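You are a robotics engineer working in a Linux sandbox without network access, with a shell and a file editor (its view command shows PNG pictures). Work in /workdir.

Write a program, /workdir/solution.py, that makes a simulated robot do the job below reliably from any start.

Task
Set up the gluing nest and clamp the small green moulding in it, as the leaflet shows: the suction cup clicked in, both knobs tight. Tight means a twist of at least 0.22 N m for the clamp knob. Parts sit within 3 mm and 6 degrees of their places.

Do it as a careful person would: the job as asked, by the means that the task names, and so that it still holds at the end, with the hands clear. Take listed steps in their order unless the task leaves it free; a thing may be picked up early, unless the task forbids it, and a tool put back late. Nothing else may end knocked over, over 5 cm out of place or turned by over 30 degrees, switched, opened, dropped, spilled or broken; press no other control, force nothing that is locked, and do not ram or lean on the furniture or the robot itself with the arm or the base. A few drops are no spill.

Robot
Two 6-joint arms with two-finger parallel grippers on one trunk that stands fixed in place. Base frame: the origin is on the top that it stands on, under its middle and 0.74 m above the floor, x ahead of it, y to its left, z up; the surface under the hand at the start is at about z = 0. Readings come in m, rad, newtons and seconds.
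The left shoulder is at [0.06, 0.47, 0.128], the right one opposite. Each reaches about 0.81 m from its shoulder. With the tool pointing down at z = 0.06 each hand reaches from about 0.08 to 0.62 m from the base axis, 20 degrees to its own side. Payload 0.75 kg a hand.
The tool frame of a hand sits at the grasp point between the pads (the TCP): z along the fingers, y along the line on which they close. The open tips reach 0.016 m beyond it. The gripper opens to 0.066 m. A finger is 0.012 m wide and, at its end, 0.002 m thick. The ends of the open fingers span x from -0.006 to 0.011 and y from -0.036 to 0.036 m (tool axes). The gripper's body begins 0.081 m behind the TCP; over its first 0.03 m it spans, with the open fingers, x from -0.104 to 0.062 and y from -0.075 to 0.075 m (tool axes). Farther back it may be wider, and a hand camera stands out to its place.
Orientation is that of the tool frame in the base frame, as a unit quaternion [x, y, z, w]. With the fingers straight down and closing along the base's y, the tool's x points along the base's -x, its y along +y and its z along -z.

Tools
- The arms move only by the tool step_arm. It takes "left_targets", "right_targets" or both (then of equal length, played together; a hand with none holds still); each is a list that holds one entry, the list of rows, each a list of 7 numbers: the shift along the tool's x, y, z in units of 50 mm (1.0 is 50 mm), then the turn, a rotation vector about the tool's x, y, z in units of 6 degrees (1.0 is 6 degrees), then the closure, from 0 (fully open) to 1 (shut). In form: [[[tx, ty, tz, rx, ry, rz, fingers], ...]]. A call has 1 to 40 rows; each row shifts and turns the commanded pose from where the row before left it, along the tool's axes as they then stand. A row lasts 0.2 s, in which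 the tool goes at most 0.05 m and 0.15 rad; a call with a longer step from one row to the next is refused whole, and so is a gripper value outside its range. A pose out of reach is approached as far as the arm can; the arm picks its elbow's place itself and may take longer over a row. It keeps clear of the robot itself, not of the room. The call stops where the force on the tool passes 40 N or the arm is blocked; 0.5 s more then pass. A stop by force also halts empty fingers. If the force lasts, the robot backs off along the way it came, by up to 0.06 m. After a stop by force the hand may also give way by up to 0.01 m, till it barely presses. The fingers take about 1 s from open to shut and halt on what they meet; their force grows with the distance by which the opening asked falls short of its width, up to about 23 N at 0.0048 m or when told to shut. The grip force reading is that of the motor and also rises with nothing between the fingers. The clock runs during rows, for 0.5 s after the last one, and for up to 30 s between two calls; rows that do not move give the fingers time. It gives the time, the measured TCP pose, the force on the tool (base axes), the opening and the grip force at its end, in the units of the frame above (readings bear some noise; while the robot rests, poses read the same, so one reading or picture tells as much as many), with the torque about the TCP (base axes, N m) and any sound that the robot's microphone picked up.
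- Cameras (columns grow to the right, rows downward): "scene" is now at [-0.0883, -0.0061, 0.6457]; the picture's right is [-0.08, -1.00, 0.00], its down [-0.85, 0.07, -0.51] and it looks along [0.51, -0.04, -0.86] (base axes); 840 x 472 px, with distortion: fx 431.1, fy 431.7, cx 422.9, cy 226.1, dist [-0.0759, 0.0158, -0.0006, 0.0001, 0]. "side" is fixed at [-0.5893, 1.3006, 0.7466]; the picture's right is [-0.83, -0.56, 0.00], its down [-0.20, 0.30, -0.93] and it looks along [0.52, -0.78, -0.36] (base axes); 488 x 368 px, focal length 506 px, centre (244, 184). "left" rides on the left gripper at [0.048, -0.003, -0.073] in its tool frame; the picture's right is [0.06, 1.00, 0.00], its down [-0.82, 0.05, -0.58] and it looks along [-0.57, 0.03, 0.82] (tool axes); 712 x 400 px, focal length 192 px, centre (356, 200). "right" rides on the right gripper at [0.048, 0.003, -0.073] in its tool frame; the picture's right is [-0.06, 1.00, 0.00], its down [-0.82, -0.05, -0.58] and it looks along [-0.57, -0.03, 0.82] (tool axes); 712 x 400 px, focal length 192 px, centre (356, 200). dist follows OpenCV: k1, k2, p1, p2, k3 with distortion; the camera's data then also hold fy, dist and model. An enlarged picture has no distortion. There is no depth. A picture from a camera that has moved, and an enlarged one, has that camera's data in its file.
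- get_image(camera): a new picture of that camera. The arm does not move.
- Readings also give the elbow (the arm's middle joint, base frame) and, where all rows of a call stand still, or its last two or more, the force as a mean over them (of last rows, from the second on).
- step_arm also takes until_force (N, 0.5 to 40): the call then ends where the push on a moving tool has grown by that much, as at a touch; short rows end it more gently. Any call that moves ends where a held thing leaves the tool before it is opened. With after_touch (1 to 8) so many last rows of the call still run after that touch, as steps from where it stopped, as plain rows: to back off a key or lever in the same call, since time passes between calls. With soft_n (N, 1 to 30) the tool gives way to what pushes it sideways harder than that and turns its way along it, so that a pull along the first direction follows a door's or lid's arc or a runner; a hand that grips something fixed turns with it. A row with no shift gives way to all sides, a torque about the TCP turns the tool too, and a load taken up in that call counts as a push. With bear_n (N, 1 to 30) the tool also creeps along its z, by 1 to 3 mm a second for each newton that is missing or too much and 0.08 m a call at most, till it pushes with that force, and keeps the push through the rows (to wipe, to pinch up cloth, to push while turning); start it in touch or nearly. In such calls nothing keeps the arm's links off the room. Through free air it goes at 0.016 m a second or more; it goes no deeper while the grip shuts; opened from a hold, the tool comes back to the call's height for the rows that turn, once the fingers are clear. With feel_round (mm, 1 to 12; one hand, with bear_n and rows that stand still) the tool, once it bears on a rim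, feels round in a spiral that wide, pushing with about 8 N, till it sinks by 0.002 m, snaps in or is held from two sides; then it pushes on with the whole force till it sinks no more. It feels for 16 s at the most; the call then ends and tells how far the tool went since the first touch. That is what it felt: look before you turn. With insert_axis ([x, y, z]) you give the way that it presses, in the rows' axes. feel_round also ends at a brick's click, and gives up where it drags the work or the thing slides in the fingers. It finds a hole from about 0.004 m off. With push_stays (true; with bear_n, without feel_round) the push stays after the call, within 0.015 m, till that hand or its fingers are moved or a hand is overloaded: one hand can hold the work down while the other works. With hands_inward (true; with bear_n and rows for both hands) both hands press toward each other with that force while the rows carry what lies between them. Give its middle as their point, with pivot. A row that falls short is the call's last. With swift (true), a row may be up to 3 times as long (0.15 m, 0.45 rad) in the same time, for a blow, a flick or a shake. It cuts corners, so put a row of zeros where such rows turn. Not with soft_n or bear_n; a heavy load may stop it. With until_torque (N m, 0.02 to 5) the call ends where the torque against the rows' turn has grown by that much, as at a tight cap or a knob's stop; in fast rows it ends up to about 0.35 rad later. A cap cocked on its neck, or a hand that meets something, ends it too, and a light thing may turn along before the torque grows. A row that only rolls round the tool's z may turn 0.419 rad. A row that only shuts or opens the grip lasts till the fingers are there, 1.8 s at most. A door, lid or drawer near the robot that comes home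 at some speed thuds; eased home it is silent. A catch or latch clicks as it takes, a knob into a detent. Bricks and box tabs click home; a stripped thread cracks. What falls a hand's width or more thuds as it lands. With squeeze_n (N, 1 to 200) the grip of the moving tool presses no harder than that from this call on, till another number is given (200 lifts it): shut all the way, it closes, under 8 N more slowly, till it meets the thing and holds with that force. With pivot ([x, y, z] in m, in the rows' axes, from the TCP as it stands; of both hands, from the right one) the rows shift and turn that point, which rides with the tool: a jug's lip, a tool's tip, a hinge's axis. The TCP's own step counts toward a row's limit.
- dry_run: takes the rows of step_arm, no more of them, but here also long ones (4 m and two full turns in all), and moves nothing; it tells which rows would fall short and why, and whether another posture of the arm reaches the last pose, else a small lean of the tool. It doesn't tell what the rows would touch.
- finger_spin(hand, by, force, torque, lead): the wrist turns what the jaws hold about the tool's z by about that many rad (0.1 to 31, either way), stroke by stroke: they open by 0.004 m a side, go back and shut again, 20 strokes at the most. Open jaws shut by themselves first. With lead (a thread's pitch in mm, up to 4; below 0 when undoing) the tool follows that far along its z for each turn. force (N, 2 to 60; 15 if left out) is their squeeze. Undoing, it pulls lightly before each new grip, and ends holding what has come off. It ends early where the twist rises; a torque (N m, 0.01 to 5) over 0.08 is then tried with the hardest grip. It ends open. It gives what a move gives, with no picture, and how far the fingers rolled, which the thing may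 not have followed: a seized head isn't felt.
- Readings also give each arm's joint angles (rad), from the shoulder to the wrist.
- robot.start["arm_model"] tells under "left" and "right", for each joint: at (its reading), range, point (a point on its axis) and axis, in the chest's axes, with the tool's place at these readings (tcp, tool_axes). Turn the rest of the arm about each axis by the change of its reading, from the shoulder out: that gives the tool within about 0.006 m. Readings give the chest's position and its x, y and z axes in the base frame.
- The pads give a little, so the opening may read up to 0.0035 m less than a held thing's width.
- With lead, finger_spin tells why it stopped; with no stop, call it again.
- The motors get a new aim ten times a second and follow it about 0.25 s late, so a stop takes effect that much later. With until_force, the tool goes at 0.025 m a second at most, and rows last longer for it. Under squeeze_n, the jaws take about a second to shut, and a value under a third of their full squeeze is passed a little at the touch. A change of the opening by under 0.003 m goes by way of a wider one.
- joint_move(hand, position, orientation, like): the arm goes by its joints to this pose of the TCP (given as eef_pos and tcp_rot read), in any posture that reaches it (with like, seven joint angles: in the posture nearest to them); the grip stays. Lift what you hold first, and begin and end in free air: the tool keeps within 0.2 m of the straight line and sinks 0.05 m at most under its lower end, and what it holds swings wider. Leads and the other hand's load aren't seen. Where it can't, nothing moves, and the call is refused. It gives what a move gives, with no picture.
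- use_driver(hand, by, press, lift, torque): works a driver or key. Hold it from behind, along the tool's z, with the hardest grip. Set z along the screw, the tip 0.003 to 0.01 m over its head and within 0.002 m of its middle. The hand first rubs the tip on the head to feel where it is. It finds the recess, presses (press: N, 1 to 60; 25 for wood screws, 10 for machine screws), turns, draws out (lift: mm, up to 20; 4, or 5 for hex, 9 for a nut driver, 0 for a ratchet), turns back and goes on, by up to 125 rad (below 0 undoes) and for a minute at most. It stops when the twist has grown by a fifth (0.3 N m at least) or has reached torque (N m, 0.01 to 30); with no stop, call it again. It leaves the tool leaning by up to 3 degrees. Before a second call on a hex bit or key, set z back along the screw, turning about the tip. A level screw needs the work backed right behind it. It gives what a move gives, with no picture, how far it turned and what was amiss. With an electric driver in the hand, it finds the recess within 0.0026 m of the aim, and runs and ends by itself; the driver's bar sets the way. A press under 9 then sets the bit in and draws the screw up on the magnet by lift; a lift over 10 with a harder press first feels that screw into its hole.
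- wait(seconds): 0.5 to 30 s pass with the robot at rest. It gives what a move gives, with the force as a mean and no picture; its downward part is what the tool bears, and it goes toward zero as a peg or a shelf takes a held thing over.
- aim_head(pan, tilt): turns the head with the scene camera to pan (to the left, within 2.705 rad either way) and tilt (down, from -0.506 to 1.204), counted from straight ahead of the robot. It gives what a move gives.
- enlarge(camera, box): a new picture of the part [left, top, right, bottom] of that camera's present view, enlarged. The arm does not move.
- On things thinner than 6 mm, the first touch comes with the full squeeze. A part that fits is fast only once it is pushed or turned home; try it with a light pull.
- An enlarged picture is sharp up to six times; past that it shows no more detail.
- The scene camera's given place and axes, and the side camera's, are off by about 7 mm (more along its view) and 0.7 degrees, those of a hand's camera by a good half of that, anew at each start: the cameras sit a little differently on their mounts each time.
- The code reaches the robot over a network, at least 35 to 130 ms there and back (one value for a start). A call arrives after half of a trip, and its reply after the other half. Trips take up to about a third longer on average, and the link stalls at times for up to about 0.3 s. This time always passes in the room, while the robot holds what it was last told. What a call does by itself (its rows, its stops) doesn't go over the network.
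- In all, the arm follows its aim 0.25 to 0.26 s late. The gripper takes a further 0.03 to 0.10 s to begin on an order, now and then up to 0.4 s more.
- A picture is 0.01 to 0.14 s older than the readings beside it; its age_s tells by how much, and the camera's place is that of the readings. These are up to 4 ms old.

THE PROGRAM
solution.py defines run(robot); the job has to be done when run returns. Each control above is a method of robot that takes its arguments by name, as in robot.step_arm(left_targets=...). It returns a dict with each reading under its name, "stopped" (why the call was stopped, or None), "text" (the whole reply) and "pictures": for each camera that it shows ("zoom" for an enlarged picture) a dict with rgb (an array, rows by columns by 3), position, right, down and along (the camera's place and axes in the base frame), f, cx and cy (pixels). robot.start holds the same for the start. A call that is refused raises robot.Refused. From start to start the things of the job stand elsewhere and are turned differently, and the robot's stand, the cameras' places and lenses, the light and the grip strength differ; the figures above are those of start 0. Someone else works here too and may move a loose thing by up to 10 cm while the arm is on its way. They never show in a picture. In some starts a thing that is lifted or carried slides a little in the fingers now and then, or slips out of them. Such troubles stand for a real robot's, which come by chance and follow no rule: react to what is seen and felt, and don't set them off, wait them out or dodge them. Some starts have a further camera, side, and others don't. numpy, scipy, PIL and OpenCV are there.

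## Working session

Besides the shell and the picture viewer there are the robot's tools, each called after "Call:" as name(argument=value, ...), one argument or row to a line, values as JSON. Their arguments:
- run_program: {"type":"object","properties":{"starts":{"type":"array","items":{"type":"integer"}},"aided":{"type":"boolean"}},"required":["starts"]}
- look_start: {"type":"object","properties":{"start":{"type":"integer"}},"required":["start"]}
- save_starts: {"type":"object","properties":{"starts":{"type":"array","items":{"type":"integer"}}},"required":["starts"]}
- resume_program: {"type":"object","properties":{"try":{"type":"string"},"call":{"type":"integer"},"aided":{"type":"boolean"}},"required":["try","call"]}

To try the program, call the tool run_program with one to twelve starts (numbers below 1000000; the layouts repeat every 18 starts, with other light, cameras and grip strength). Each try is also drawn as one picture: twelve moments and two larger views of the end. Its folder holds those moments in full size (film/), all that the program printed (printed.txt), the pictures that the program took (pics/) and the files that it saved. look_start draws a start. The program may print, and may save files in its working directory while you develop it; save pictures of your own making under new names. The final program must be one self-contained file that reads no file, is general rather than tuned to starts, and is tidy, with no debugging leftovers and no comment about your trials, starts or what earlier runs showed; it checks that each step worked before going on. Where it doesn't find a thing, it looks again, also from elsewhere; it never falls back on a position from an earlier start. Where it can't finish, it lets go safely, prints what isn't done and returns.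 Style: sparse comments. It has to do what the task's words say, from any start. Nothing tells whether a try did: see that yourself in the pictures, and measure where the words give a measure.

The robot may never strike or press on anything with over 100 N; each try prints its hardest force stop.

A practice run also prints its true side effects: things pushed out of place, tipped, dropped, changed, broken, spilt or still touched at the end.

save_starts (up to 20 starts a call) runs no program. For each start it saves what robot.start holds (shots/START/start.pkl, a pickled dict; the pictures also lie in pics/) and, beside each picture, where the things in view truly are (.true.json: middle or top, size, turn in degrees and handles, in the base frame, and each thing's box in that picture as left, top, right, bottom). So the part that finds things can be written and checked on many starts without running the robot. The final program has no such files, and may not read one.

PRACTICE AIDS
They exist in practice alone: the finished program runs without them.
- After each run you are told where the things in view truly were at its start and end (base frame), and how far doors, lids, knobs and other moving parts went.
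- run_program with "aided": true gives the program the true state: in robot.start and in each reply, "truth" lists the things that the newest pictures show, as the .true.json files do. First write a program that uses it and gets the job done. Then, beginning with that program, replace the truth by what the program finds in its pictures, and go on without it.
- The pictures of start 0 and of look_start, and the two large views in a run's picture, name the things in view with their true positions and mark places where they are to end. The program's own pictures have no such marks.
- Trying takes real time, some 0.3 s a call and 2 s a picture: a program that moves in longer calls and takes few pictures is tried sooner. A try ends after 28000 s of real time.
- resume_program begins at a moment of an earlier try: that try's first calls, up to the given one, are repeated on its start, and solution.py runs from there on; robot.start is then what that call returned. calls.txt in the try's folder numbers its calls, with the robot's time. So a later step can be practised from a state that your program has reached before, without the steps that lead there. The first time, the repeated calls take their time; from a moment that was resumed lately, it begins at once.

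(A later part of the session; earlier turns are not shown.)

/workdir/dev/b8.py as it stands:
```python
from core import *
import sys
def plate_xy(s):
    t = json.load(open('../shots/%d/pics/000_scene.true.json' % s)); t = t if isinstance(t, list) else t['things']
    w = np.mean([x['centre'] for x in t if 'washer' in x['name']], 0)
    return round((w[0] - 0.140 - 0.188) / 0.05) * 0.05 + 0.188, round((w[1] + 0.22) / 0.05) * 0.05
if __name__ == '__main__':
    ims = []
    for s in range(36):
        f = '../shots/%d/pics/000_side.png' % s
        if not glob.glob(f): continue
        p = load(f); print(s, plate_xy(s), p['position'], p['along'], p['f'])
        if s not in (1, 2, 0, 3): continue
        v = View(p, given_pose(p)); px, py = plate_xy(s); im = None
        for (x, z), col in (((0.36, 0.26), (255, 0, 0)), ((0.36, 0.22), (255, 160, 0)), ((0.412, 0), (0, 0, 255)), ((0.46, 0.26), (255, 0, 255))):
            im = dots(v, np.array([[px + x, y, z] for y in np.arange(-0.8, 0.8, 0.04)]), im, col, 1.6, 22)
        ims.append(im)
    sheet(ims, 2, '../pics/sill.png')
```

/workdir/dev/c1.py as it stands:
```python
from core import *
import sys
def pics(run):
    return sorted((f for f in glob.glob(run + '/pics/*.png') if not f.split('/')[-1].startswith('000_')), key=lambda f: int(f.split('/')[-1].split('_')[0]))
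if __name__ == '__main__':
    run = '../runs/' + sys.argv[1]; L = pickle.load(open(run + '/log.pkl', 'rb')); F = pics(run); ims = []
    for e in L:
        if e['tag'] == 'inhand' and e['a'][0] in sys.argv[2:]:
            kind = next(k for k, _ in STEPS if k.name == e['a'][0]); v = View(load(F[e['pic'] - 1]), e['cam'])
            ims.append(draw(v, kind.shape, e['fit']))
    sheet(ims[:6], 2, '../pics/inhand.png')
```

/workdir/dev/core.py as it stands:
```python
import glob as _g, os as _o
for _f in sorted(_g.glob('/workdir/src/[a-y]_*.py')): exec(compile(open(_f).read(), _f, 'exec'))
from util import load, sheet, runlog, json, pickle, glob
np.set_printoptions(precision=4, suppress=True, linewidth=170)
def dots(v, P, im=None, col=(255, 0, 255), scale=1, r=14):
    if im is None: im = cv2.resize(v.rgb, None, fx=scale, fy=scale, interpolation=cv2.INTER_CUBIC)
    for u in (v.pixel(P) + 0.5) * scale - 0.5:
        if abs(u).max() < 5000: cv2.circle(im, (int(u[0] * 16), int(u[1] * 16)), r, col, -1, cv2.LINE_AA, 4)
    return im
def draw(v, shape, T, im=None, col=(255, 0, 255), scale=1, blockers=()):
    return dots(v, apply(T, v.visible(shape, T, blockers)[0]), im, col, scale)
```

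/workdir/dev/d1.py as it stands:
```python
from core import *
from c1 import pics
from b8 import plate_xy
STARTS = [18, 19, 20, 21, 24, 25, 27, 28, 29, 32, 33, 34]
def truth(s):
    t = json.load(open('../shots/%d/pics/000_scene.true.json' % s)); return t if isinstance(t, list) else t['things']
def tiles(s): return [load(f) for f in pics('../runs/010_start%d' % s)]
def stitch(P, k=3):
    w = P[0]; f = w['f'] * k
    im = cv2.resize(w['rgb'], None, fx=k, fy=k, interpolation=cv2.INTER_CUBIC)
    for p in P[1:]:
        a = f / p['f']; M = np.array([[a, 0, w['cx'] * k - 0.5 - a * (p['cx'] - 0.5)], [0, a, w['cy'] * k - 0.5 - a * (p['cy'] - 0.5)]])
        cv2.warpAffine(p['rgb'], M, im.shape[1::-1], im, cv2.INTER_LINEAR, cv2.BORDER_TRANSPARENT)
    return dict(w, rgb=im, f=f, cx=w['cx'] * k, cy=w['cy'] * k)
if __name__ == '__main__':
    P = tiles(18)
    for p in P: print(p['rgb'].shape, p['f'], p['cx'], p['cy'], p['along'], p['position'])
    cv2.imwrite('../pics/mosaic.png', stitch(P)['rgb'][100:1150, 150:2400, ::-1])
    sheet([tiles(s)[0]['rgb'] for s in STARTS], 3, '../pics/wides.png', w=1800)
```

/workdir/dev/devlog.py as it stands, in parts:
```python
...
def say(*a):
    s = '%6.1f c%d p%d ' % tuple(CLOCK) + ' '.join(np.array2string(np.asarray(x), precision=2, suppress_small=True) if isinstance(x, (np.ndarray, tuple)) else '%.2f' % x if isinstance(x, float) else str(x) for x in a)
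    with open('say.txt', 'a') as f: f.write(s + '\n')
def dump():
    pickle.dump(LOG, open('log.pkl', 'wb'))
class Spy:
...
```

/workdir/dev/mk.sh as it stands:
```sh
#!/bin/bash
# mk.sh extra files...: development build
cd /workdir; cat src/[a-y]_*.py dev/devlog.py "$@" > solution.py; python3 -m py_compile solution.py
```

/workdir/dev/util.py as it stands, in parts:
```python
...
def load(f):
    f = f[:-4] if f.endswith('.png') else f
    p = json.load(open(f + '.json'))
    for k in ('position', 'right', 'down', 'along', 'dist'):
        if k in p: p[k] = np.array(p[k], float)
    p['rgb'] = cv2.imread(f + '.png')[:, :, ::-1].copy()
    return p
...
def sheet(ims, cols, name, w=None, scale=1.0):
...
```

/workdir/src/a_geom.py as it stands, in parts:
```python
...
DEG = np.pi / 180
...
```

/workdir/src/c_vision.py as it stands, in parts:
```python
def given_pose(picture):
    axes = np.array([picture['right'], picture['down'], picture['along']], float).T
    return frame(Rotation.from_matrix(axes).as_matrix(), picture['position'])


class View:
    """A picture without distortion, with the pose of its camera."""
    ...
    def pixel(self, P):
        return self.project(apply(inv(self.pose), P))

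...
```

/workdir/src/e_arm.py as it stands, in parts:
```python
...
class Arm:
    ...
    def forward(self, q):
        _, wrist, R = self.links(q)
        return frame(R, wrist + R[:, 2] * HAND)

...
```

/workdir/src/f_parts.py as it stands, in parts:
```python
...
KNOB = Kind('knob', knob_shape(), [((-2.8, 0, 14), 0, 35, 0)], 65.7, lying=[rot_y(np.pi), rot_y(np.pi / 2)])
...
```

```bash
cd /workdir && for s in 4 5; do echo == $s; sed -n '/PLAN knob/,$p' runs/011_start$s/say.txt | cut -c1-330; done; grep -h "check\|PLAN\|sight" runs/011_start4/say.txt | cut -c1-200
```

```text
== 4
 171.0 c101 p35 PLAN knob right 0.01 tilt 0.00 width 35.00 51.00 51.00 secs 0.03
 174.8 c103 p36 sight knob 0.83 137 1.59 0.16 z 1.16
 176.6 c104 p36       sink 1.81 32.37
 178.3 c105 p36       sink 0.43 10.20
 179.5 c106 p36       sink 1.10 3.80
 180.4 c107 p36       sink 0.80 0.51
 180.4 c107 p36   at [0.8  0.51]
 182.4 c108 p36   width 33.90 of 35.00 [ 0.49 -0.34]
 184.5 c109 p36   width 33.90
 184.5 c110 p37   in hand 0.87 129 [-0.03 -0.05  0.68 -0.08 -0.24 -0.  ] sd [0.1  0.1  0.1  0.27 0.22 0.17]
 189.3 c111 p37   width 33.90
 189.3 c112 p38   plate True [-0.02  0.05 -0.01]
 189.3 c113 p39   in hand 0.81 120 [ 0.14  0.05 -0.11  0.    0.14 -0.  ] sd [0.1  0.1  0.11 0.28 0.22 0.18]
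 189.3 c113 p39       sink 0.88 15.73
 191.1 c114 p39       sink 0.09 5.78
 192.0 c115 p39       sink 0.29 1.44
 192.0 c115 p39   hover want 17.20 is [-0.28 -0.04 18.64] ang [0.27 0.05 0.04] F [0.3 0.2 1.7] w 33.90
 193.4 c116 p39   on want 12.70 is [-0.72 -0.43 13.38] ang [0.01 0.21 0.06] F [0.5 0.4 1.8] w 33.90
 194.5 c117 p39   on want 10.70 is [-0.73 -0.5  10.8 ] ang [0.02 0.2  0.05] F [1.2 0.3 1.7] w 33.90
 195.7 c118 p39   on want 8.70 is [-0.   -0.38  7.89] ang [-0.06  0.12  0.07] F [1.5 0.7 6.7] w 33.90
 230.6 c119 p39    TEXT finger_spin fingers rolled: 2.618 | strokes: 2 | stopped: the grip shut on nothing
 230.6 c119 p39   spin want 0.00 is [ 1.58 -0.1  18.68] ang [-0.78  1.32 29.11] F [-0.3  0.   0.2] w 0.00
 230.6 c119 p39    spin reply {'stopped': 'the grip shut on nothing', 'clock': 230.6, 'fingers rolled': 2.618, 'strokes': 2} q [ 1.03  0.34  1.47  0.02  1.33 -0.5 ]
 232.5 c121 p40   opened want 0.00 is [ 1.57 -0.04 18.6 ] ang [-0.78  1.33 29.12] F [-1.  -0.3 -0.3] w 50.40
 234.4 c122 p40   up want 30.00 is [ 1.54 -0.74 54.89] ang [-0.11  0.49 29.08] F [-0.7 -0.1 -2.6] w 50.40
 235.3 c123 p40   jumped want 60.00 is [ 0.46 -2.38 76.6 ] ang [-0.85  1.23 29.12] F [-1.9 -3.9 -1.4] w 50.40
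 235.3 c124 p41   check 0.76 128 [ 0.08 -0.16  7.66 -0.04 -0.07 -2.94]
== 5
 157.3 c95 p35 PLAN knob right 0.00 tilt 0.00 width 35.00 51.00 51.00 secs 0.03
 160.3 c97 p36 sight knob 0.77 127 0.67 0.21 z 0.70
 162.2 c98 p36       sink 0.10 30.68
 164.0 c99 p36       sink 0.96 8.85
 165.1 c100 p36       sink 0.92 2.93
 166.3 c101 p36       sink 0.16 0.11
 166.3 c101 p36   at [0.16 0.11]
 168.5 c102 p36   width 33.80 of 35.00 [ 0.7  -0.58]
 170.7 c103 p36   width 33.80
 170.7 c104 p37   in hand 0.82 123 [ 0.35  0.61  0.59  0.36 -0.22 -0.  ] sd [0.11 0.1  0.11 0.27 0.22 0.17]
 173.8 c105 p37   width 33.80
 173.8 c106 p38   plate True [-0.04  0.02  0.02]
 173.8 c107 p39   in hand 0.82 123 [ 0.14  0.04  0.01 -0.06  0.41  0.01] sd [0.11 0.1  0.11 0.27 0.22 0.18]
 173.8 c107 p39       sink 1.22 11.18
 175.4 c108 p39       sink 0.85 4.53
 176.4 c109 p39       sink 0.39 0.19
 176.4 c109 p39   hover want 17.20 is [ 0.21  0.33 17.39] ang [ 0.17 -0.19 -0.03] F [0.4 0.  0.2] w 33.80
 177.8 c110 p39   on want 12.70 is [ 0.03 -0.08 12.64] ang [-0.2   0.02 -0.04] F [0.  0.  0.7] w 33.80
 178.8 c111 p39   on want 10.70 is [-0.05 -0.3  12.03] ang [-0.26  0.06 -0.04] F [ 0.9 -0.2  0.5] w 33.80
 180.0 c112 p39   on want 8.70 is [-0.14  0.26  8.87] ang [-0.26  0.08 -0.01] F [-0.3  0.3  1.8] w 33.80
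 233.8 c113 p39    TEXT finger_spin fingers rolled: 14.992 | strokes: 6
 233.8 c113 p39   spin want 0.00 is [-0.8   0.65  7.51] ang [  -1.66    0.82 -136.52] F [ 0.1 -0.1 -0.8] w 52.10
 233.8 c113 p39    spin reply {'stopped': None, 'clock': 233.8, 'fingers rolled': 14.992, 'strokes': 6} q [1.03 0.33 1.53 0.04 1.26 2.4 ]
 296.5 c115 p40    TEXT finger_spin fingers rolled: 14.992 | strokes: 6
 296.5 c115 p40   spin want 1000.00 is [-1.7  -0.32  4.84] ang [ -1.9    0.44 -93.07] F [-1.2 -1.5 -0.2] w 52.10
 296.5 c115 p40    spin reply {'stopped': None, 'clock': 296.5, 'fingers rolled': 14.992, 'strokes': 6} q [1.03 0.33 1.53 0.03 1.26 1.65]
 345.0 c117 p41    TEXT finger_spin fingers rolled: 8.203 | strokes: 5 | stopped: the twist at the wrist rose to the torque asked for
 345.0 c117 p41   spin want 2000.00 is [-0.22 -1.25  0.78] ang [-1.28  0.35 23.77] F [-0.5 -0.9 -0.4] w 52.30
 345.0 c117 p41    spin reply {'stopped': 'the twist at the wrist rose to the torque asked for', 'clock': 345.0, 'fingers rolled': 8.203, 'strokes': 5} q [ 1.03  0.34  1.54  0.03  1.26 -0.39]
 346.2 c119 p42   opened want 0.00 is [-0.02 -1.24  0.87] ang [-1.24  0.35 23.72] F [-0.8 -2.5 -1.4] w 50.20
 348.2 c120 p42   up want 30.00 is [ 1.46  1.15 39.37] ang [-0.33 -0.48 23.96] F [-0.1 -0.2 -1.6] w 50.20
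 349.1 c121 p42   jumped want 60.00 is [ 0.29 -0.39 58.48] ang [-1.21  0.41 23.97] F [-2.  -1.3 -1.5] w 50.20
 349.1 c122 p43   check 0.73 122 [ 0.31 -0.22  0.41 -0.04 -0.3  -6.54]
  62.1 c34 p20 PLAN spacer right 0.11 tilt 0.00 width 20.00 36.00 36.00 secs 0.52
  66.3 c36 p21 sight spacer 0.87 98 0.61 0.64 z -0.72
  95.6 c55 p25   check 0.90 86 [ 0.69 -0.26  0.45  0.02  0.19  0.  ]
  95.6 c55 p25 PLAN strap right 0.68 tilt 180.00 width 22.00 38.00 38.00 secs 0.09
 101.2 c57 p26 sight strap 0.95 156 0.95 0.41 z 0.59
 133.7 c79 p30   check 0.93 135 [ 0.54  0.16 -0.38 -1.55  0.5  -0.13]
 133.7 c79 p30 PLAN washer right 1.39 tilt -180.00 width 24.00 40.00 40.00 secs 2.34
 143.0 c81 p31 sight washer 0.94 112 0.75 0.26 z 24.31
 171.0 c101 p35   check 0.89 90 [ 0.23 -0.   -0.31  0.79 -0.03 -0.  ]
 171.0 c101 p35 PLAN knob right 0.01 tilt 0.00 width 35.00 51.00 51.00 secs 0.03
 174.8 c103 p36 sight knob 0.83 137 1.59 0.16 z 1.16
 235.3 c124 p41   check 0.76 128 [ 0.08 -0.16  7.66 -0.04 -0.07 -2.94]
```

```bash
cd /workdir/dev && cat > e4.py <<'E'
from core import *
class R: pass
for s in (4,5):
    L = pickle.load(open('../runs/011_start%d/log.pkl' % s, 'rb'))
    r = R(); r.start = pickle.load(open('../shots/%d/start.pkl' % s, 'rb')); arm = Arm(r, 'right')
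    k = next(i for i, e in enumerate(L) if e['tag'] == 'call' and e['a'][0] == 'finger_spin')
    for e in L[k-7:k+12]:
        if e['tag'] == 'run': print(' run cmd', arm.forward(e['cmd'])[:3, 3] * 1e3, 'meas', arm.forward(e['q'])[:3, 3] * 1e3, e['slack'], e['play'])
        elif e['tag'] == 'call' and 'right_eef_pos' in e['r']: print(e['a'][0], np.array(e['r']['right_eef_pos']) * 1e3, e['r']['right_contact_force'], e['r']['right_ft_torque'], e['r']['right_gripper_force'], e['r']['right_width'])
    print([e for e in L if e['tag'] == 'call' and e['a'][0] == 'finger_spin'][-1]['r']['text'])
E
python3 e4.py; ls ../runs/011_start5/ ../runs/011_start5/pics | tail -22; tail -5 ../runs/011_start5/calls.txt | cut -c1-200
```

```text
 run cmd [284.721  -82.4742 122.7816] meas [285.4684 -83.3945 121.3174] [ 1.  1.  1.  1. -1.  1.] [ 0.0005 -0.0006  0.0036 -0.0005 -0.0053  0.0015]
step_arm [285.1 -83.5 116. ] [0.5, 0.4, 1.8] [-0.05, 0.06, 0.0] 27.9 0.0339
 run cmd [284.8697 -82.2544 116.7086] meas [285.088  -83.5653 116.0093] [ 1.  1.  1.  1. -1.  1.] [ 0.0005  0.0012  0.0002 -0.0005 -0.0016  0.0015]
step_arm [285.1 -83.5 113.4] [1.2, 0.3, 1.7] [-0.03, 0.06, -0.01] 28.1 0.0339
 run cmd [285.1118 -82.3639 114.7002] meas [285.0724 -83.595  113.4158] [ 1.  1.  1. -1. -1.  1.] [ 0.0005  0.0012  0.0002 -0.0005 -0.0016  0.0015]
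step_arm [285.8 -83.3 110.5] [1.5, 0.7, 6.7] [-0.15, 0.13, 0.0] 28.3 0.0339
 run cmd [285.1092 -82.3241 112.7001] meas [285.7546 -83.3867 110.4892] [ 1.  1.  1. -1. -1.  1.] [ 0.0005  0.0012  0.0002 -0.0005 -0.0016  0.0015]
finger_spin [287.5 -82.7 121.1] [-0.3, 0.0, 0.2] [-0.02, -0.03, -0.01] 15.5 0.0
step_arm [287.5 -82.6 121. ] [-1.0, -0.3, -0.3] [-0.03, 0.03, 0.02] 0.1 0.0504
step_arm [287.3 -84.4 157.6] [-0.7, -0.1, -2.6] [0.08, -0.08, -0.01] 0.0 0.0504
 run cmd [288.4008 -83.2427 172.2282] meas [287.2517 -84.4483 157.561 ] [-1. -1. -1.  0.  1.  1.] [ 0.0005  0.0012  0.0002 -0.0005 -0.0016  0.0015]
joint_move [286.5 -86.1 179.1] [-1.9, -3.9, -1.4] [0.06, -0.01, 0.0] 0.0 0.0504
step_arm [ 252.1 -501.1  246.6] [2.5, -0.3, 0.3] [-0.02, -0.09, -0.03] 0.0 0.0504
 run cmd [ 246.691  -501.2501  252.0996] meas [ 251.9388 -501.0316  246.675 ] [-1. -1.  1. -1.  1.  1.] [ 0.0006  0.0132 -0.0049 -0.0005  0.0025  0.0007]
clock: 230.6
left_eef_pos: [0.2456, 0.5036, 0.2518]
left_tcp_rot: [0.017, 1.0, 0.021, -0.003]
left_contact_force: [0.4, -0.4, -0.6]
left_mean force: [0.19, 0.02, -0.08]
left_ft_torque: [0.0, 0.0, 0.0]
left_width: 0.066
left_gripper_force: 0.1
left_joint angles: [-0.134, -0.562, 0.0, 2.007, -0.042, 1.696, -0.175]
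left_elbow: [-0.0481, 0.455, 0.414]
right_eef_pos: [0.2875, -0.0827, 0.1211]
right_tcp_rot: [-0.689, 0.725, 0.01, 0.001]
right_contact_force: [-0.3, 0.0, 0.2]
right_mean force: [-0.52, -0.48, 0.27]
right_ft_torque: [-0.02, -0.03, -0.01]
right_width: 0.0
right_gripper_force: 15.5
right_joint angles: [1.03, 0.34, 0.0, 1.466, 0.021, 1.33, -0.496]
right_elbow: [0.1399, -0.3359, 0.3909]
chest position: [-0.0, -0.0, 0.128]
chest axes: [[1.0, 0.0, 0.0], [0.0, 1.0, 0.0], [0.0, 0.0, 1.0]]
head pan, tilt: [0.0, 1.052]
fingers rolled: 2.618
strokes: 2
stopped: the grip shut on nothing
 run cmd [285.169  -84.2956 120.0201] meas [285.0062 -86.2998 118.0032] [ 1.  1.  1. -1. -1.  1.] [ 0.0007  0.0028 -0.0053 -0.0014 -0.003   0.0034]
step_arm [285.  -86.6 113.2] [0.0, 0.0, 0.7] [-0.02, 0.03, 0.01] 32.7 0.0338
 run cmd [285.1194 -84.4229 115.3985] meas [284.9321 -86.5347 113.2178] [ 1.  1.  1. -1. -1.  1.] [ 0.0007  0.004  -0.0068 -0.0014 -0.0002  0.0025]
step_arm [285.  -86.7 112.5] [0.9, -0.2, 0.5] [-0.1, 0.0, 0.01] 33.5 0.0338
 run cmd [285.1509 -84.3968 114.2285] meas [284.8707 -86.7212 112.607 ] [ 1.  1.  1. -1. -1.  1.] [ 0.0007  0.004  -0.0068 -0.0014 -0.0002  0.0025]
step_arm [284.8 -86.2 109.4] [-0.3, 0.3, 1.8] [-0.11, 0.07, 0.02] 33.0 0.0338
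 run cmd [285.1559 -84.4148 111.405 ] meas [284.7945 -86.1677 109.4406] [ 1.  1.  1. -1. -1.  1.] [ 0.0007  0.004  -0.0068 -0.0014 -0.0002  0.0025]
finger_spin [284.5 -86.1 108. ] [0.1, -0.1, -0.8] [0.05, -0.05, 0.02] 0.0 0.0521
finger_spin [283.7 -86.8 105.3] [-1.2, -1.5, -0.2] [0.09, -0.1, 0.0] 0.1 0.0521
finger_spin [284.7 -87.1 101.2] [-0.5, -0.9, -0.4] [0.08, -0.05, -0.01] 0.1 0.0523
step_arm [284.8 -87.  101.3] [-0.8, -2.5, -1.4] [0.08, -0.08, 0.01] 0.0 0.0502
step_arm [285.9 -85.1 140. ] [-0.1, -0.2, -1.6] [0.07, -0.03, -0.01] 0.0 0.0502
 run cmd [286.0864 -84.4137 152.8887] meas [285.9374 -85.1834 139.9058] [ 0. -1. -1.  0.  1.  0.] [ 0.0007  0.004  -0.0068 -0.0014 -0.0002  0.0025]
joint_move [285.  -86.1 158.8] [-2.0, -1.3, -1.5] [0.07, -0.06, 0.0] 0.1 0.0502
step_arm [ 251.5 -499.8  247.1] [2.4, 0.1, 1.1] [-0.04, -0.11, 0.03] 0.1 0.0502
clock: 345.0
left_eef_pos: [0.2452, 0.4997, 0.2515]
left_tcp_rot: [0.026, 0.999, -0.014, 0.015]
left_contact_force: [0.6, 0.1, -0.8]
left_mean force: [-0.06, -0.08, 0.01]
left_ft_torque: [0.03, -0.02, 0.02]
left_width: 0.066
left_gripper_force: 0.0
left_joint angles: [-0.195, -0.579, 0.0, 2.018, 0.035, 1.681, -0.243]
left_elbow: [-0.0519, 0.4481, 0.4121]
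right_eef_pos: [0.2847, -0.0871, 0.1012]
right_tcp_rot: [-0.646, 0.763, 0.015, 0.0]
right_contact_force: [-0.5, -0.9, -0.4]
right_mean force: [-0.99, -1.18, -1.14]
right_ft_torque: [0.08, -0.05, -0.01]
right_width: 0.0523
right_gripper_force: 0.1
right_joint angles: [1.028, 0.34, 0.0, 1.536, 0.03, 1.258, -0.389]
right_elbow: [0.1409, -0.3361, 0.391]
chest position: [0.0, -0.0001, 0.128]
chest axes: [[1.0, 0.0, 0.0], [0.0, 1.0, 0.0], [0.0, 0.0, 1.0]]
head pan, tilt: [0.0, 1.049]
fingers rolled: 8.203
strokes: 5
stopped: the twist at the wrist rose to the torque asked for
106_right.json
106_right.png
107_zoom.json
107_zoom.png
117_zoom.json
117_zoom.png
119_zoom.json
119_zoom.png
127_zoom.json
127_zoom.png
130_right.json
130_right.png
131_zoom.json
131_zoom.png
140_zoom.json
140_zoom.png
143_zoom.json
143_zoom.png
146_zoom.json
146_zoom.png
150_zoom.json
150_zoom.png
119 346.2 s step_arm
120 348.2 s step_arm
121 349.1 s joint_move
122 349.2 s enlarge
123 353.5 s step_arm
```

```bash
cd /workdir && cat > dev/x3.py <<'E'

def run(robot):
    robot = Spy(robot)
    def go(rows, **k):
        r = robot.step_arm(right_targets=[rows], **k)
        say(k, 'pos', np.array(r['right_eef_pos']) * 1e3, 'roll', -r['right_joint angles'][6] * -1, 'F', np.array(r['right_contact_force']), 'T', np.array(r['right_ft_torque']), 'w', r['right_width'] * 1e3, r['right_gripper_force'], [t['centre'] for t in r.get('truth', []) if 'knob' in t['name']])
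        return r
    def roll(a, c, per=0.41, **k):
        n = int(abs(a) / per) + 1
        return go([[0, 0, 0, 0, 0, a / n / (6 * DEG), c]] * n, **k)
    def jaws(c): return go([[0] * 6 + [c]])
    q = robot.start['right_joint angles'][6]
    for k in range(12):
        r = roll(2.7 - q, 1, until_torque=0.12); q = r['right_joint angles'][6]
        if r['stopped']: break
        jaws(0.3); r = roll(-2.7 - q, 0.3); q = r['right_joint angles'][6]; jaws(1)
    jaws(0.3); r = roll(-1.5 - q, 0.3); jaws(1)
    for k in range(14):
        r = go([[0, 0, 0, 0, 0, 0.04 / (6 * DEG), 1], [0] * 6 + [1], [0] * 6 + [1]])
        if abs(r['right_ft_torque'][2]) > 0.6: break
    jaws(0.3)
    robot.get_image(camera='right')
    dump()
E
dev/mk.sh dev/x3.py; sed -n 116,121p runs/011_start4/calls.txt
```

```text
116 193.4 s step_arm
117 194.5 s step_arm
118 195.7 s step_arm
119 230.6 s finger_spin
120 230.7 s enlarge
121 232.5 s step_arm
```

Call:
resume_program(
  try="011_start4",
  call=118,
  aided=true,
)

```text
start 4: the program ran to its end; ended at 282 s after 48 calls; force stops 0; side effects: none; picture: runs/012_start4/film.png
truly, at the start (base frame, m): nest pin middle [0.534, 0.319, 0.028], turned -113.0 degrees; nest pin middle [0.422, 0.408, 0.028], turned -38.0 degrees; nest pin middle [0.336, 0.205, 0.028], turned 58.0 degrees; small green moulding middle [0.1, 0.199, 0.011], turned 104.0 degrees; rest block middle [0.525, -0.258, 0.016], turned -120.0 degrees; brass spacer middle [0.238, -0.172, 0.018], turned -150.0 degrees; clamp strap middle [0.305, -0.242, 0.006], turned 109.0 degrees; clamp washer middle [0.428, -0.195, 0.027], turned -90.0 degrees; rest block middle [0.589, -0.364, 0.016], turned -54.0 degrees; brass spacer middle [0.126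, -0.353, 0.018], turned -158.0 degrees; clamp strap middle [0.339, -0.446, 0.006], turned 12.0 degrees; clamp washer middle [0.428, -0.245, 0.027], turned -87.0 degrees; suction cup middle [0.425, 0.055, 0.022], turned 69.0 degrees; clamp knob middle [0.421, -0.329, 0.012], turned 97.0 degrees; clamp knob middle [0.314, -0.344, 0.012], turned 15.0 degrees; leaflet middle [0.573, 0.003, 0.133], turned -92.0 degrees
truly, at the end (base frame, m): nest pin middle [0.534, 0.319, 0.028], turned -113.0 degrees; nest pin middle [0.422, 0.408, 0.028], turned -38.0 degrees; nest pin middle [0.336, 0.205, 0.028], turned 58.0 degrees; small green moulding middle [0.1, 0.199, 0.011], turned 104.0 degrees; rest block middle [0.525, -0.258, 0.016], turned -120.0 degrees; brass spacer middle [0.288, -0.089, 0.038], turned -105.0 degrees; clamp strap middle [0.288, -0.085, 0.061], turned -90.0 degrees; clamp washer middle [0.428, -0.195, 0.027], turned -90.0 degrees; rest block middle [0.589, -0.364, 0.016], turned -54.0 degrees; brass spacer middle [0.126, -0.353, 0.018], turned -158.0 degrees; clamp strap middle [0.339, -0.446, 0.006], turned 12.0 degrees; clamp washer middle [0.288, -0.09, 0.07], turned 29.0 degrees; suction cup middle [0.425, 0.055, 0.022], turned 69.0 degrees; clamp knob middle [0.288, -0.09, 0.083], turned 74.0 degrees; clamp knob middle [0.314, -0.344, 0.012], turned 15.0 degrees; leaflet middle [0.573, 0.003, 0.133], turned -92.0 degrees
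```

```bash
cd /workdir && cut -c1-190 runs/012_start4/say.txt
```

```text
 197.6 c1 p0 {'until_torque': 0.12} pos [285.3 -84.  109.9] roll 2.69 F [ 0.4 -0.3  7.7] T [0.08 0.13 0.04] w 33.90 28.30 [[0.288, -0.09, 0.091], [0.314, -0.344, 0.012]]
 198.6 c2 p0 {} pos [284.9 -84.  107.9] roll 2.71 F [0.2 0.4 1.6] T [-0.03  0.03 -0.02] w 46.00 0.00 [[0.288, -0.09, 0.091], [0.314, -0.344, 0.012]]
 201.9 c3 p0 {} pos [284.8 -84.7 106.7] roll -2.67 F [ 0.2 -1.1  1.5] T [ 0.04  0.01 -0.01] w 46.00 0.10 [[0.288, -0.09, 0.091], [0.314, -0.344, 0.012]]
 203.3 c4 p0 {} pos [284.5 -84.5 106.6] roll -2.68 F [-0.9 -1.5  2.1] T [ 0.07  0.06 -0.03] w 34.50 27.90 [[0.288, -0.09, 0.091], [0.314, -0.344, 0.012]]
 207.0 c5 p0 {'until_torque': 0.12} pos [285.1 -84.7 105.9] roll 2.67 F [-1.  -3.   2.7] T [0.02 0.18 0.04] w 34.50 28.00 [[0.288, -0.09, 0.089], [0.314, -0.344, 0.012]]
 208.0 c6 p0 {} pos [285.2 -84.4 105.8] roll 2.69 F [-0.8 -0.1  1.5] T [-0.09  0.04  0.02] w 46.40 0.10 [[0.288, -0.09, 0.089], [0.314, -0.344, 0.012]]
 211.3 c7 p0 {} pos [284.9 -83.8 105.6] roll -2.67 F [-0.3 -1.5 -0.9] T [ 0.04 -0.03  0.  ] w 46.40 0.10 [[0.288, -0.09, 0.089], [0.314, -0.344, 0.012]]
 212.3 c8 p0 {} pos [284.8 -83.7 105.6] roll -2.68 F [0.6 1.1 2.8] T [-0.13  0.04 -0.06] w 35.00 28.50 [[0.288, -0.09, 0.089], [0.314, -0.344, 0.012]]
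 215.7 c9 p0 {'until_torque': 0.12} pos [285.2 -84.  105. ] roll 2.67 F [ 0.7 -1.   0.9] T [0.02 0.13 0.02] w 35.00 27.60 [[0.288, -0.09, 0.088], [0.314, -0.344, 0.012]]
 216.6 c10 p0 {} pos [285.1 -84.  104.9] roll 2.68 F [-0.3  0.6 -0.1] T [-0.02 -0.01  0.  ] w 46.00 0.10 [[0.288, -0.09, 0.088], [0.314, -0.344, 0.012]]
 220.0 c11 p0 {} pos [284.5 -84.9 103.2] roll -2.67 F [0.1 0.4 0.3] T [-0.05  0.06  0.01] w 46.00 0.00 [[0.288, -0.09, 0.088], [0.314, -0.344, 0.012]]
 221.4 c12 p0 {} pos [283.8 -84.5 103.2] roll -2.68 F [-0.4 -1.1 -0.8] T [ 0.06 -0.04 -0.06] w 35.00 27.40 [[0.288, -0.09, 0.088], [0.314, -0.344, 0.012]]
 226.1 c13 p0 {'until_torque': 0.12} pos [285.4 -85.1 102.4] roll 2.67 F [ 1.6 -2.3  0. ] T [0.03 0.33 0.07] w 35.00 28.00 [[0.288, -0.09, 0.087], [0.314, -0.344, 0.012]]
 227.0 c14 p0 {} pos [285.2 -84.9 102.4] roll 2.68 F [-0.1 -1.6 -0.1] T [ 0.08 -0.03  0.  ] w 46.00 0.10 [[0.288, -0.09, 0.087], [0.314, -0.344, 0.012]]
 230.4 c15 p0 {} pos [284.9 -84.6 102.7] roll -2.67 F [0.4 0.9 0.2] T [-0.02  0.03  0.  ] w 46.00 0.10 [[0.288, -0.09, 0.087], [0.314, -0.344, 0.012]]
 231.5 c16 p0 {} pos [284.7 -83.7 102.6] roll -2.69 F [ 0.2  1.8 -1.1] T [-0.01 -0.01 -0.01] w 34.10 27.90 [[0.288, -0.09, 0.087], [0.314, -0.344, 0.012]]
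 234.9 c17 p0 {'until_torque': 0.12} pos [285.5 -84.3 102.1] roll 2.67 F [ 0.9 -1.3  0.6] T [0.2  0.32 0.02] w 34.10 28.40 [[0.288, -0.09, 0.086], [0.314, -0.344, 0.012]]
 235.8 c18 p0 {} pos [285.5 -84.3 102.1] roll 2.68 F [-0.1 -0.6 -0.7] T [ 0.04 -0.02 -0.01] w 46.00 0.10 [[0.288, -0.09, 0.086], [0.314, -0.344, 0.012]]
 239.2 c19 p0 {} pos [284.7 -84.8 102.5] roll -2.67 F [-1.3 -1.4 -0.7] T [ 0.08  0.   -0.01] w 46.00 0.10 [[0.288, -0.09, 0.086], [0.314, -0.344, 0.012]]
 240.7 c20 p0 {} pos [284.5 -84.3 102.6] roll -2.68 F [0.8 0.2 1.5] T [ 0.16  0.33 -0.01] w 34.30 27.70 [[0.288, -0.09, 0.086], [0.314, -0.344, 0.012]]
 244.1 c21 p0 {'until_torque': 0.12} pos [285.4 -84.4 102.1] roll 2.68 F [ 0.2 -1.3  0.1] T [0.15 0.23 0.04] w 34.10 27.00 [[0.288, -0.09, 0.085], [0.314, -0.344, 0.012]]
 245.1 c22 p0 {} pos [285.2 -84.7 102.2] roll 2.69 F [-1.5 -0.8 -1.3] T [ 0.04 -0.03  0.  ] w 46.00 0.10 [[0.288, -0.09, 0.085], [0.314, -0.344, 0.012]]
 248.4 c23 p0 {} pos [284.7 -84.4 102.2] roll -2.67 F [ 0.2  0.7 -0.1] T [0.05 0.05 0.  ] w 46.00 0.00 [[0.288, -0.09, 0.085], [0.314, -0.344, 0.012]]
 249.4 c24 p0 {} pos [284.5 -84.3 102.2] roll -2.69 F [0.2 1.4 2.4] T [-0.21 -0.08  0.04] w 34.80 28.40 [[0.288, -0.09, 0.085], [0.314, -0.344, 0.012]]
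 252.7 c25 p0 {'until_torque': 0.12} pos [285.4 -84.6 101.7] roll 2.67 F [1.1 0.1 0.2] T [ 0.04  0.22 -0.01] w 34.50 28.10 [[0.288, -0.09, 0.084], [0.314, -0.344, 0.012]]
 253.7 c26 p0 {} pos [285.1 -84.5 101.7] roll 2.68 F [0.2 0.2 0. ] T [ 0.1  -0.04  0.03] w 46.60 0.10 [[0.288, -0.09, 0.084], [0.314, -0.344, 0.012]]
 257.0 c27 p0 {} pos [284.3 -84.1 102. ] roll -2.67 F [-0.1 -0.6 -0.3] T [ 0.06 -0.03  0.02] w 46.60 0.00 [[0.288, -0.09, 0.084], [0.314, -0.344, 0.012]]
 258.0 c28 p0 {} pos [284.1 -84.2 102.1] roll -2.68 F [ 1.3 -0.5  0.4] T [ 0.1  -0.1  -0.03] w 35.00 28.00 [[0.288, -0.09, 0.084], [0.314, -0.344, 0.012]]
 260.9 c29 p0    TEXT step_arm stopped in row 10 (right hand): the torque grew by the amount asked; the commanded pose is now the measured one
 260.9 c29 p0 {'until_torque': 0.12} pos [285.8 -83.2 101.8] roll 0.48 F [-0.8  1.3  0.6] T [-0.32 -0.12 -0.16] w 34.80 28.30 [[0.288, -0.09, 0.084], [0.314, -0.344, 0.012]]
 261.9 c30 p0 {} pos [286.4 -82.1 101.9] roll 0.46 F [ 0.2  0.4 -0.1] T [ 0.1  -0.05 -0.01] w 45.80 0.20 [[0.288, -0.09, 0.084], [0.314, -0.344, 0.012]]
 263.4 c31 p0 {} pos [286.4 -83.1 101.8] roll -1.51 F [0.8 2.3 0.3] T [-0.06  0.04 -0.03] w 45.80 0.20 [[0.288, -0.09, 0.084], [0.314, -0.344, 0.012]]
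 264.4 c32 p0 {} pos [285.9 -83.7 101.8] roll -1.52 F [-1.1 -0.1  4.3] T [-0.05  0.11 -0.02] w 34.10 28.30 [[0.288, -0.09, 0.084], [0.314, -0.344, 0.012]]
 265.5 c33 p0 {} pos [286.  -83.8 101.8] roll -1.50 F [1.4 1.3 0.7] T [-0.14  0.01  0.15] w 34.10 28.00 [[0.288, -0.09, 0.084], [0.314, -0.344, 0.012]]
 266.7 c34 p0 {} pos [285.9 -83.8 101.8] roll -1.46 F [-0.3 -1.3  2.8] T [-0.12  0.12  0.22] w 34.10 28.30 [[0.288, -0.09, 0.084], [0.314, -0.344, 0.012]]
 267.8 c35 p0 {} pos [285.9 -83.8 101.8] roll -1.43 F [-0.1 -1.6  2.1] T [ 0.11 -0.11  0.18] w 34.10 28.10 [[0.288, -0.09, 0.084], [0.314, -0.344, 0.012]]
 269.0 c36 p0 {} pos [285.8 -83.7 101.8] roll -1.39 F [-1.3 -1.1 -0.3] T [-0.05  0.01  0.29] w 34.10 28.10 [[0.288, -0.09, 0.084], [0.314, -0.344, 0.012]]
 270.1 c37 p0 {} pos [285.7 -83.6 101.8] roll -1.34 F [-1.1 -1.8 -0.4] T [ 0.17 -0.07  0.26] w 34.10 28.00 [[0.288, -0.09, 0.084], [0.314, -0.344, 0.012]]
 271.3 c38 p0 {} pos [285.6 -83.6 101.7] roll -1.31 F [-0.6 -1.   0.5] T [-0.09 -0.02  0.29] w 34.10 27.50 [[0.288, -0.09, 0.084], [0.314, -0.344, 0.012]]
 272.4 c39 p0 {} pos [285.5 -83.5 101.7] roll -1.27 F [-1.4 -1.6  0.3] T [0.07 0.   0.3 ] w 34.10 27.90 [[0.288, -0.09, 0.084], [0.314, -0.344, 0.012]]
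 273.6 c40 p0 {} pos [285.4 -83.4 101.7] roll -1.23 F [-1.1 -1.5  3.3] T [-0.08  0.13  0.31] w 33.90 28.10 [[0.288, -0.09, 0.084], [0.314, -0.344, 0.012]]
 274.7 c41 p0 {} pos [285.4 -83.3 101.7] roll -1.19 F [-0.3 -3.   0.4] T [0.02 0.03 0.33] w 33.90 28.40 [[0.288, -0.09, 0.084], [0.314, -0.344, 0.012]]
 275.9 c42 p0 {} pos [285.1 -83.3 101.7] roll -1.15 F [-0.8 -2.  -0.5] T [-0.02  0.    0.38] w 33.90 27.40 [[0.288, -0.09, 0.084], [0.314, -0.344, 0.012]]
 277.0 c43 p0 {} pos [285.1 -83.2 101.7] roll -1.12 F [-0.5 -2.2 -0.1] T [0.   0.03 0.44] w 33.90 28.00 [[0.288, -0.09, 0.084], [0.314, -0.344, 0.012]]
 278.2 c44 p0 {} pos [285.1 -83.2 101.7] roll -1.08 F [-2.6 -4.3 -0.8] T [0.09 0.01 0.45] w 33.90 28.40 [[0.288, -0.09, 0.084], [0.314, -0.344, 0.012]]
 279.3 c45 p0 {} pos [285.1 -83.1 101.8] roll -1.04 F [-1.5 -1.7 -0.4] T [-0.04  0.06  0.5 ] w 33.90 28.10 [[0.288, -0.09, 0.084], [0.314, -0.344, 0.012]]
 280.5 c46 p0 {} pos [285.2 -83.1 101.8] roll -1.00 F [-1.2 -2.7  0.5] T [-0.03  0.09  0.52] w 33.90 28.50 [[0.288, -0.09, 0.084], [0.314, -0.344, 0.012]]
 281.4 c47 p0 {} pos [285.  -82.9 101.8] roll -0.97 F [-0.6 -0.4  0.5] T [-0.1   0.01 -0.01] w 46.00 0.10 [[0.288, -0.09, 0.083], [0.314, -0.344, 0.012]]
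```

```bash
cd /workdir
cd dev && cat > d3.py <<'E'
from d1 import *
ims = []
for s in STARTS:
    v = stitch(tiles(s)); v = View(v, given_pose(v))
    for t in truth(s):
        if 'pin' in t['name'] or ('washer' in t['name'] and s in (18, 24, 28, 34)):
            u, w = np.int32(v.pixel(np.array(t['centre'])))
            ims.append(cv2.resize(v.rgb[max(w - 50, 0):w + 50, u - 50:u + 50], (160, 160), interpolation=cv2.INTER_CUBIC))
sheet(ims, 11, '../pics/pins.png')
E
python3 d3.py
```

```text
(no output)
```

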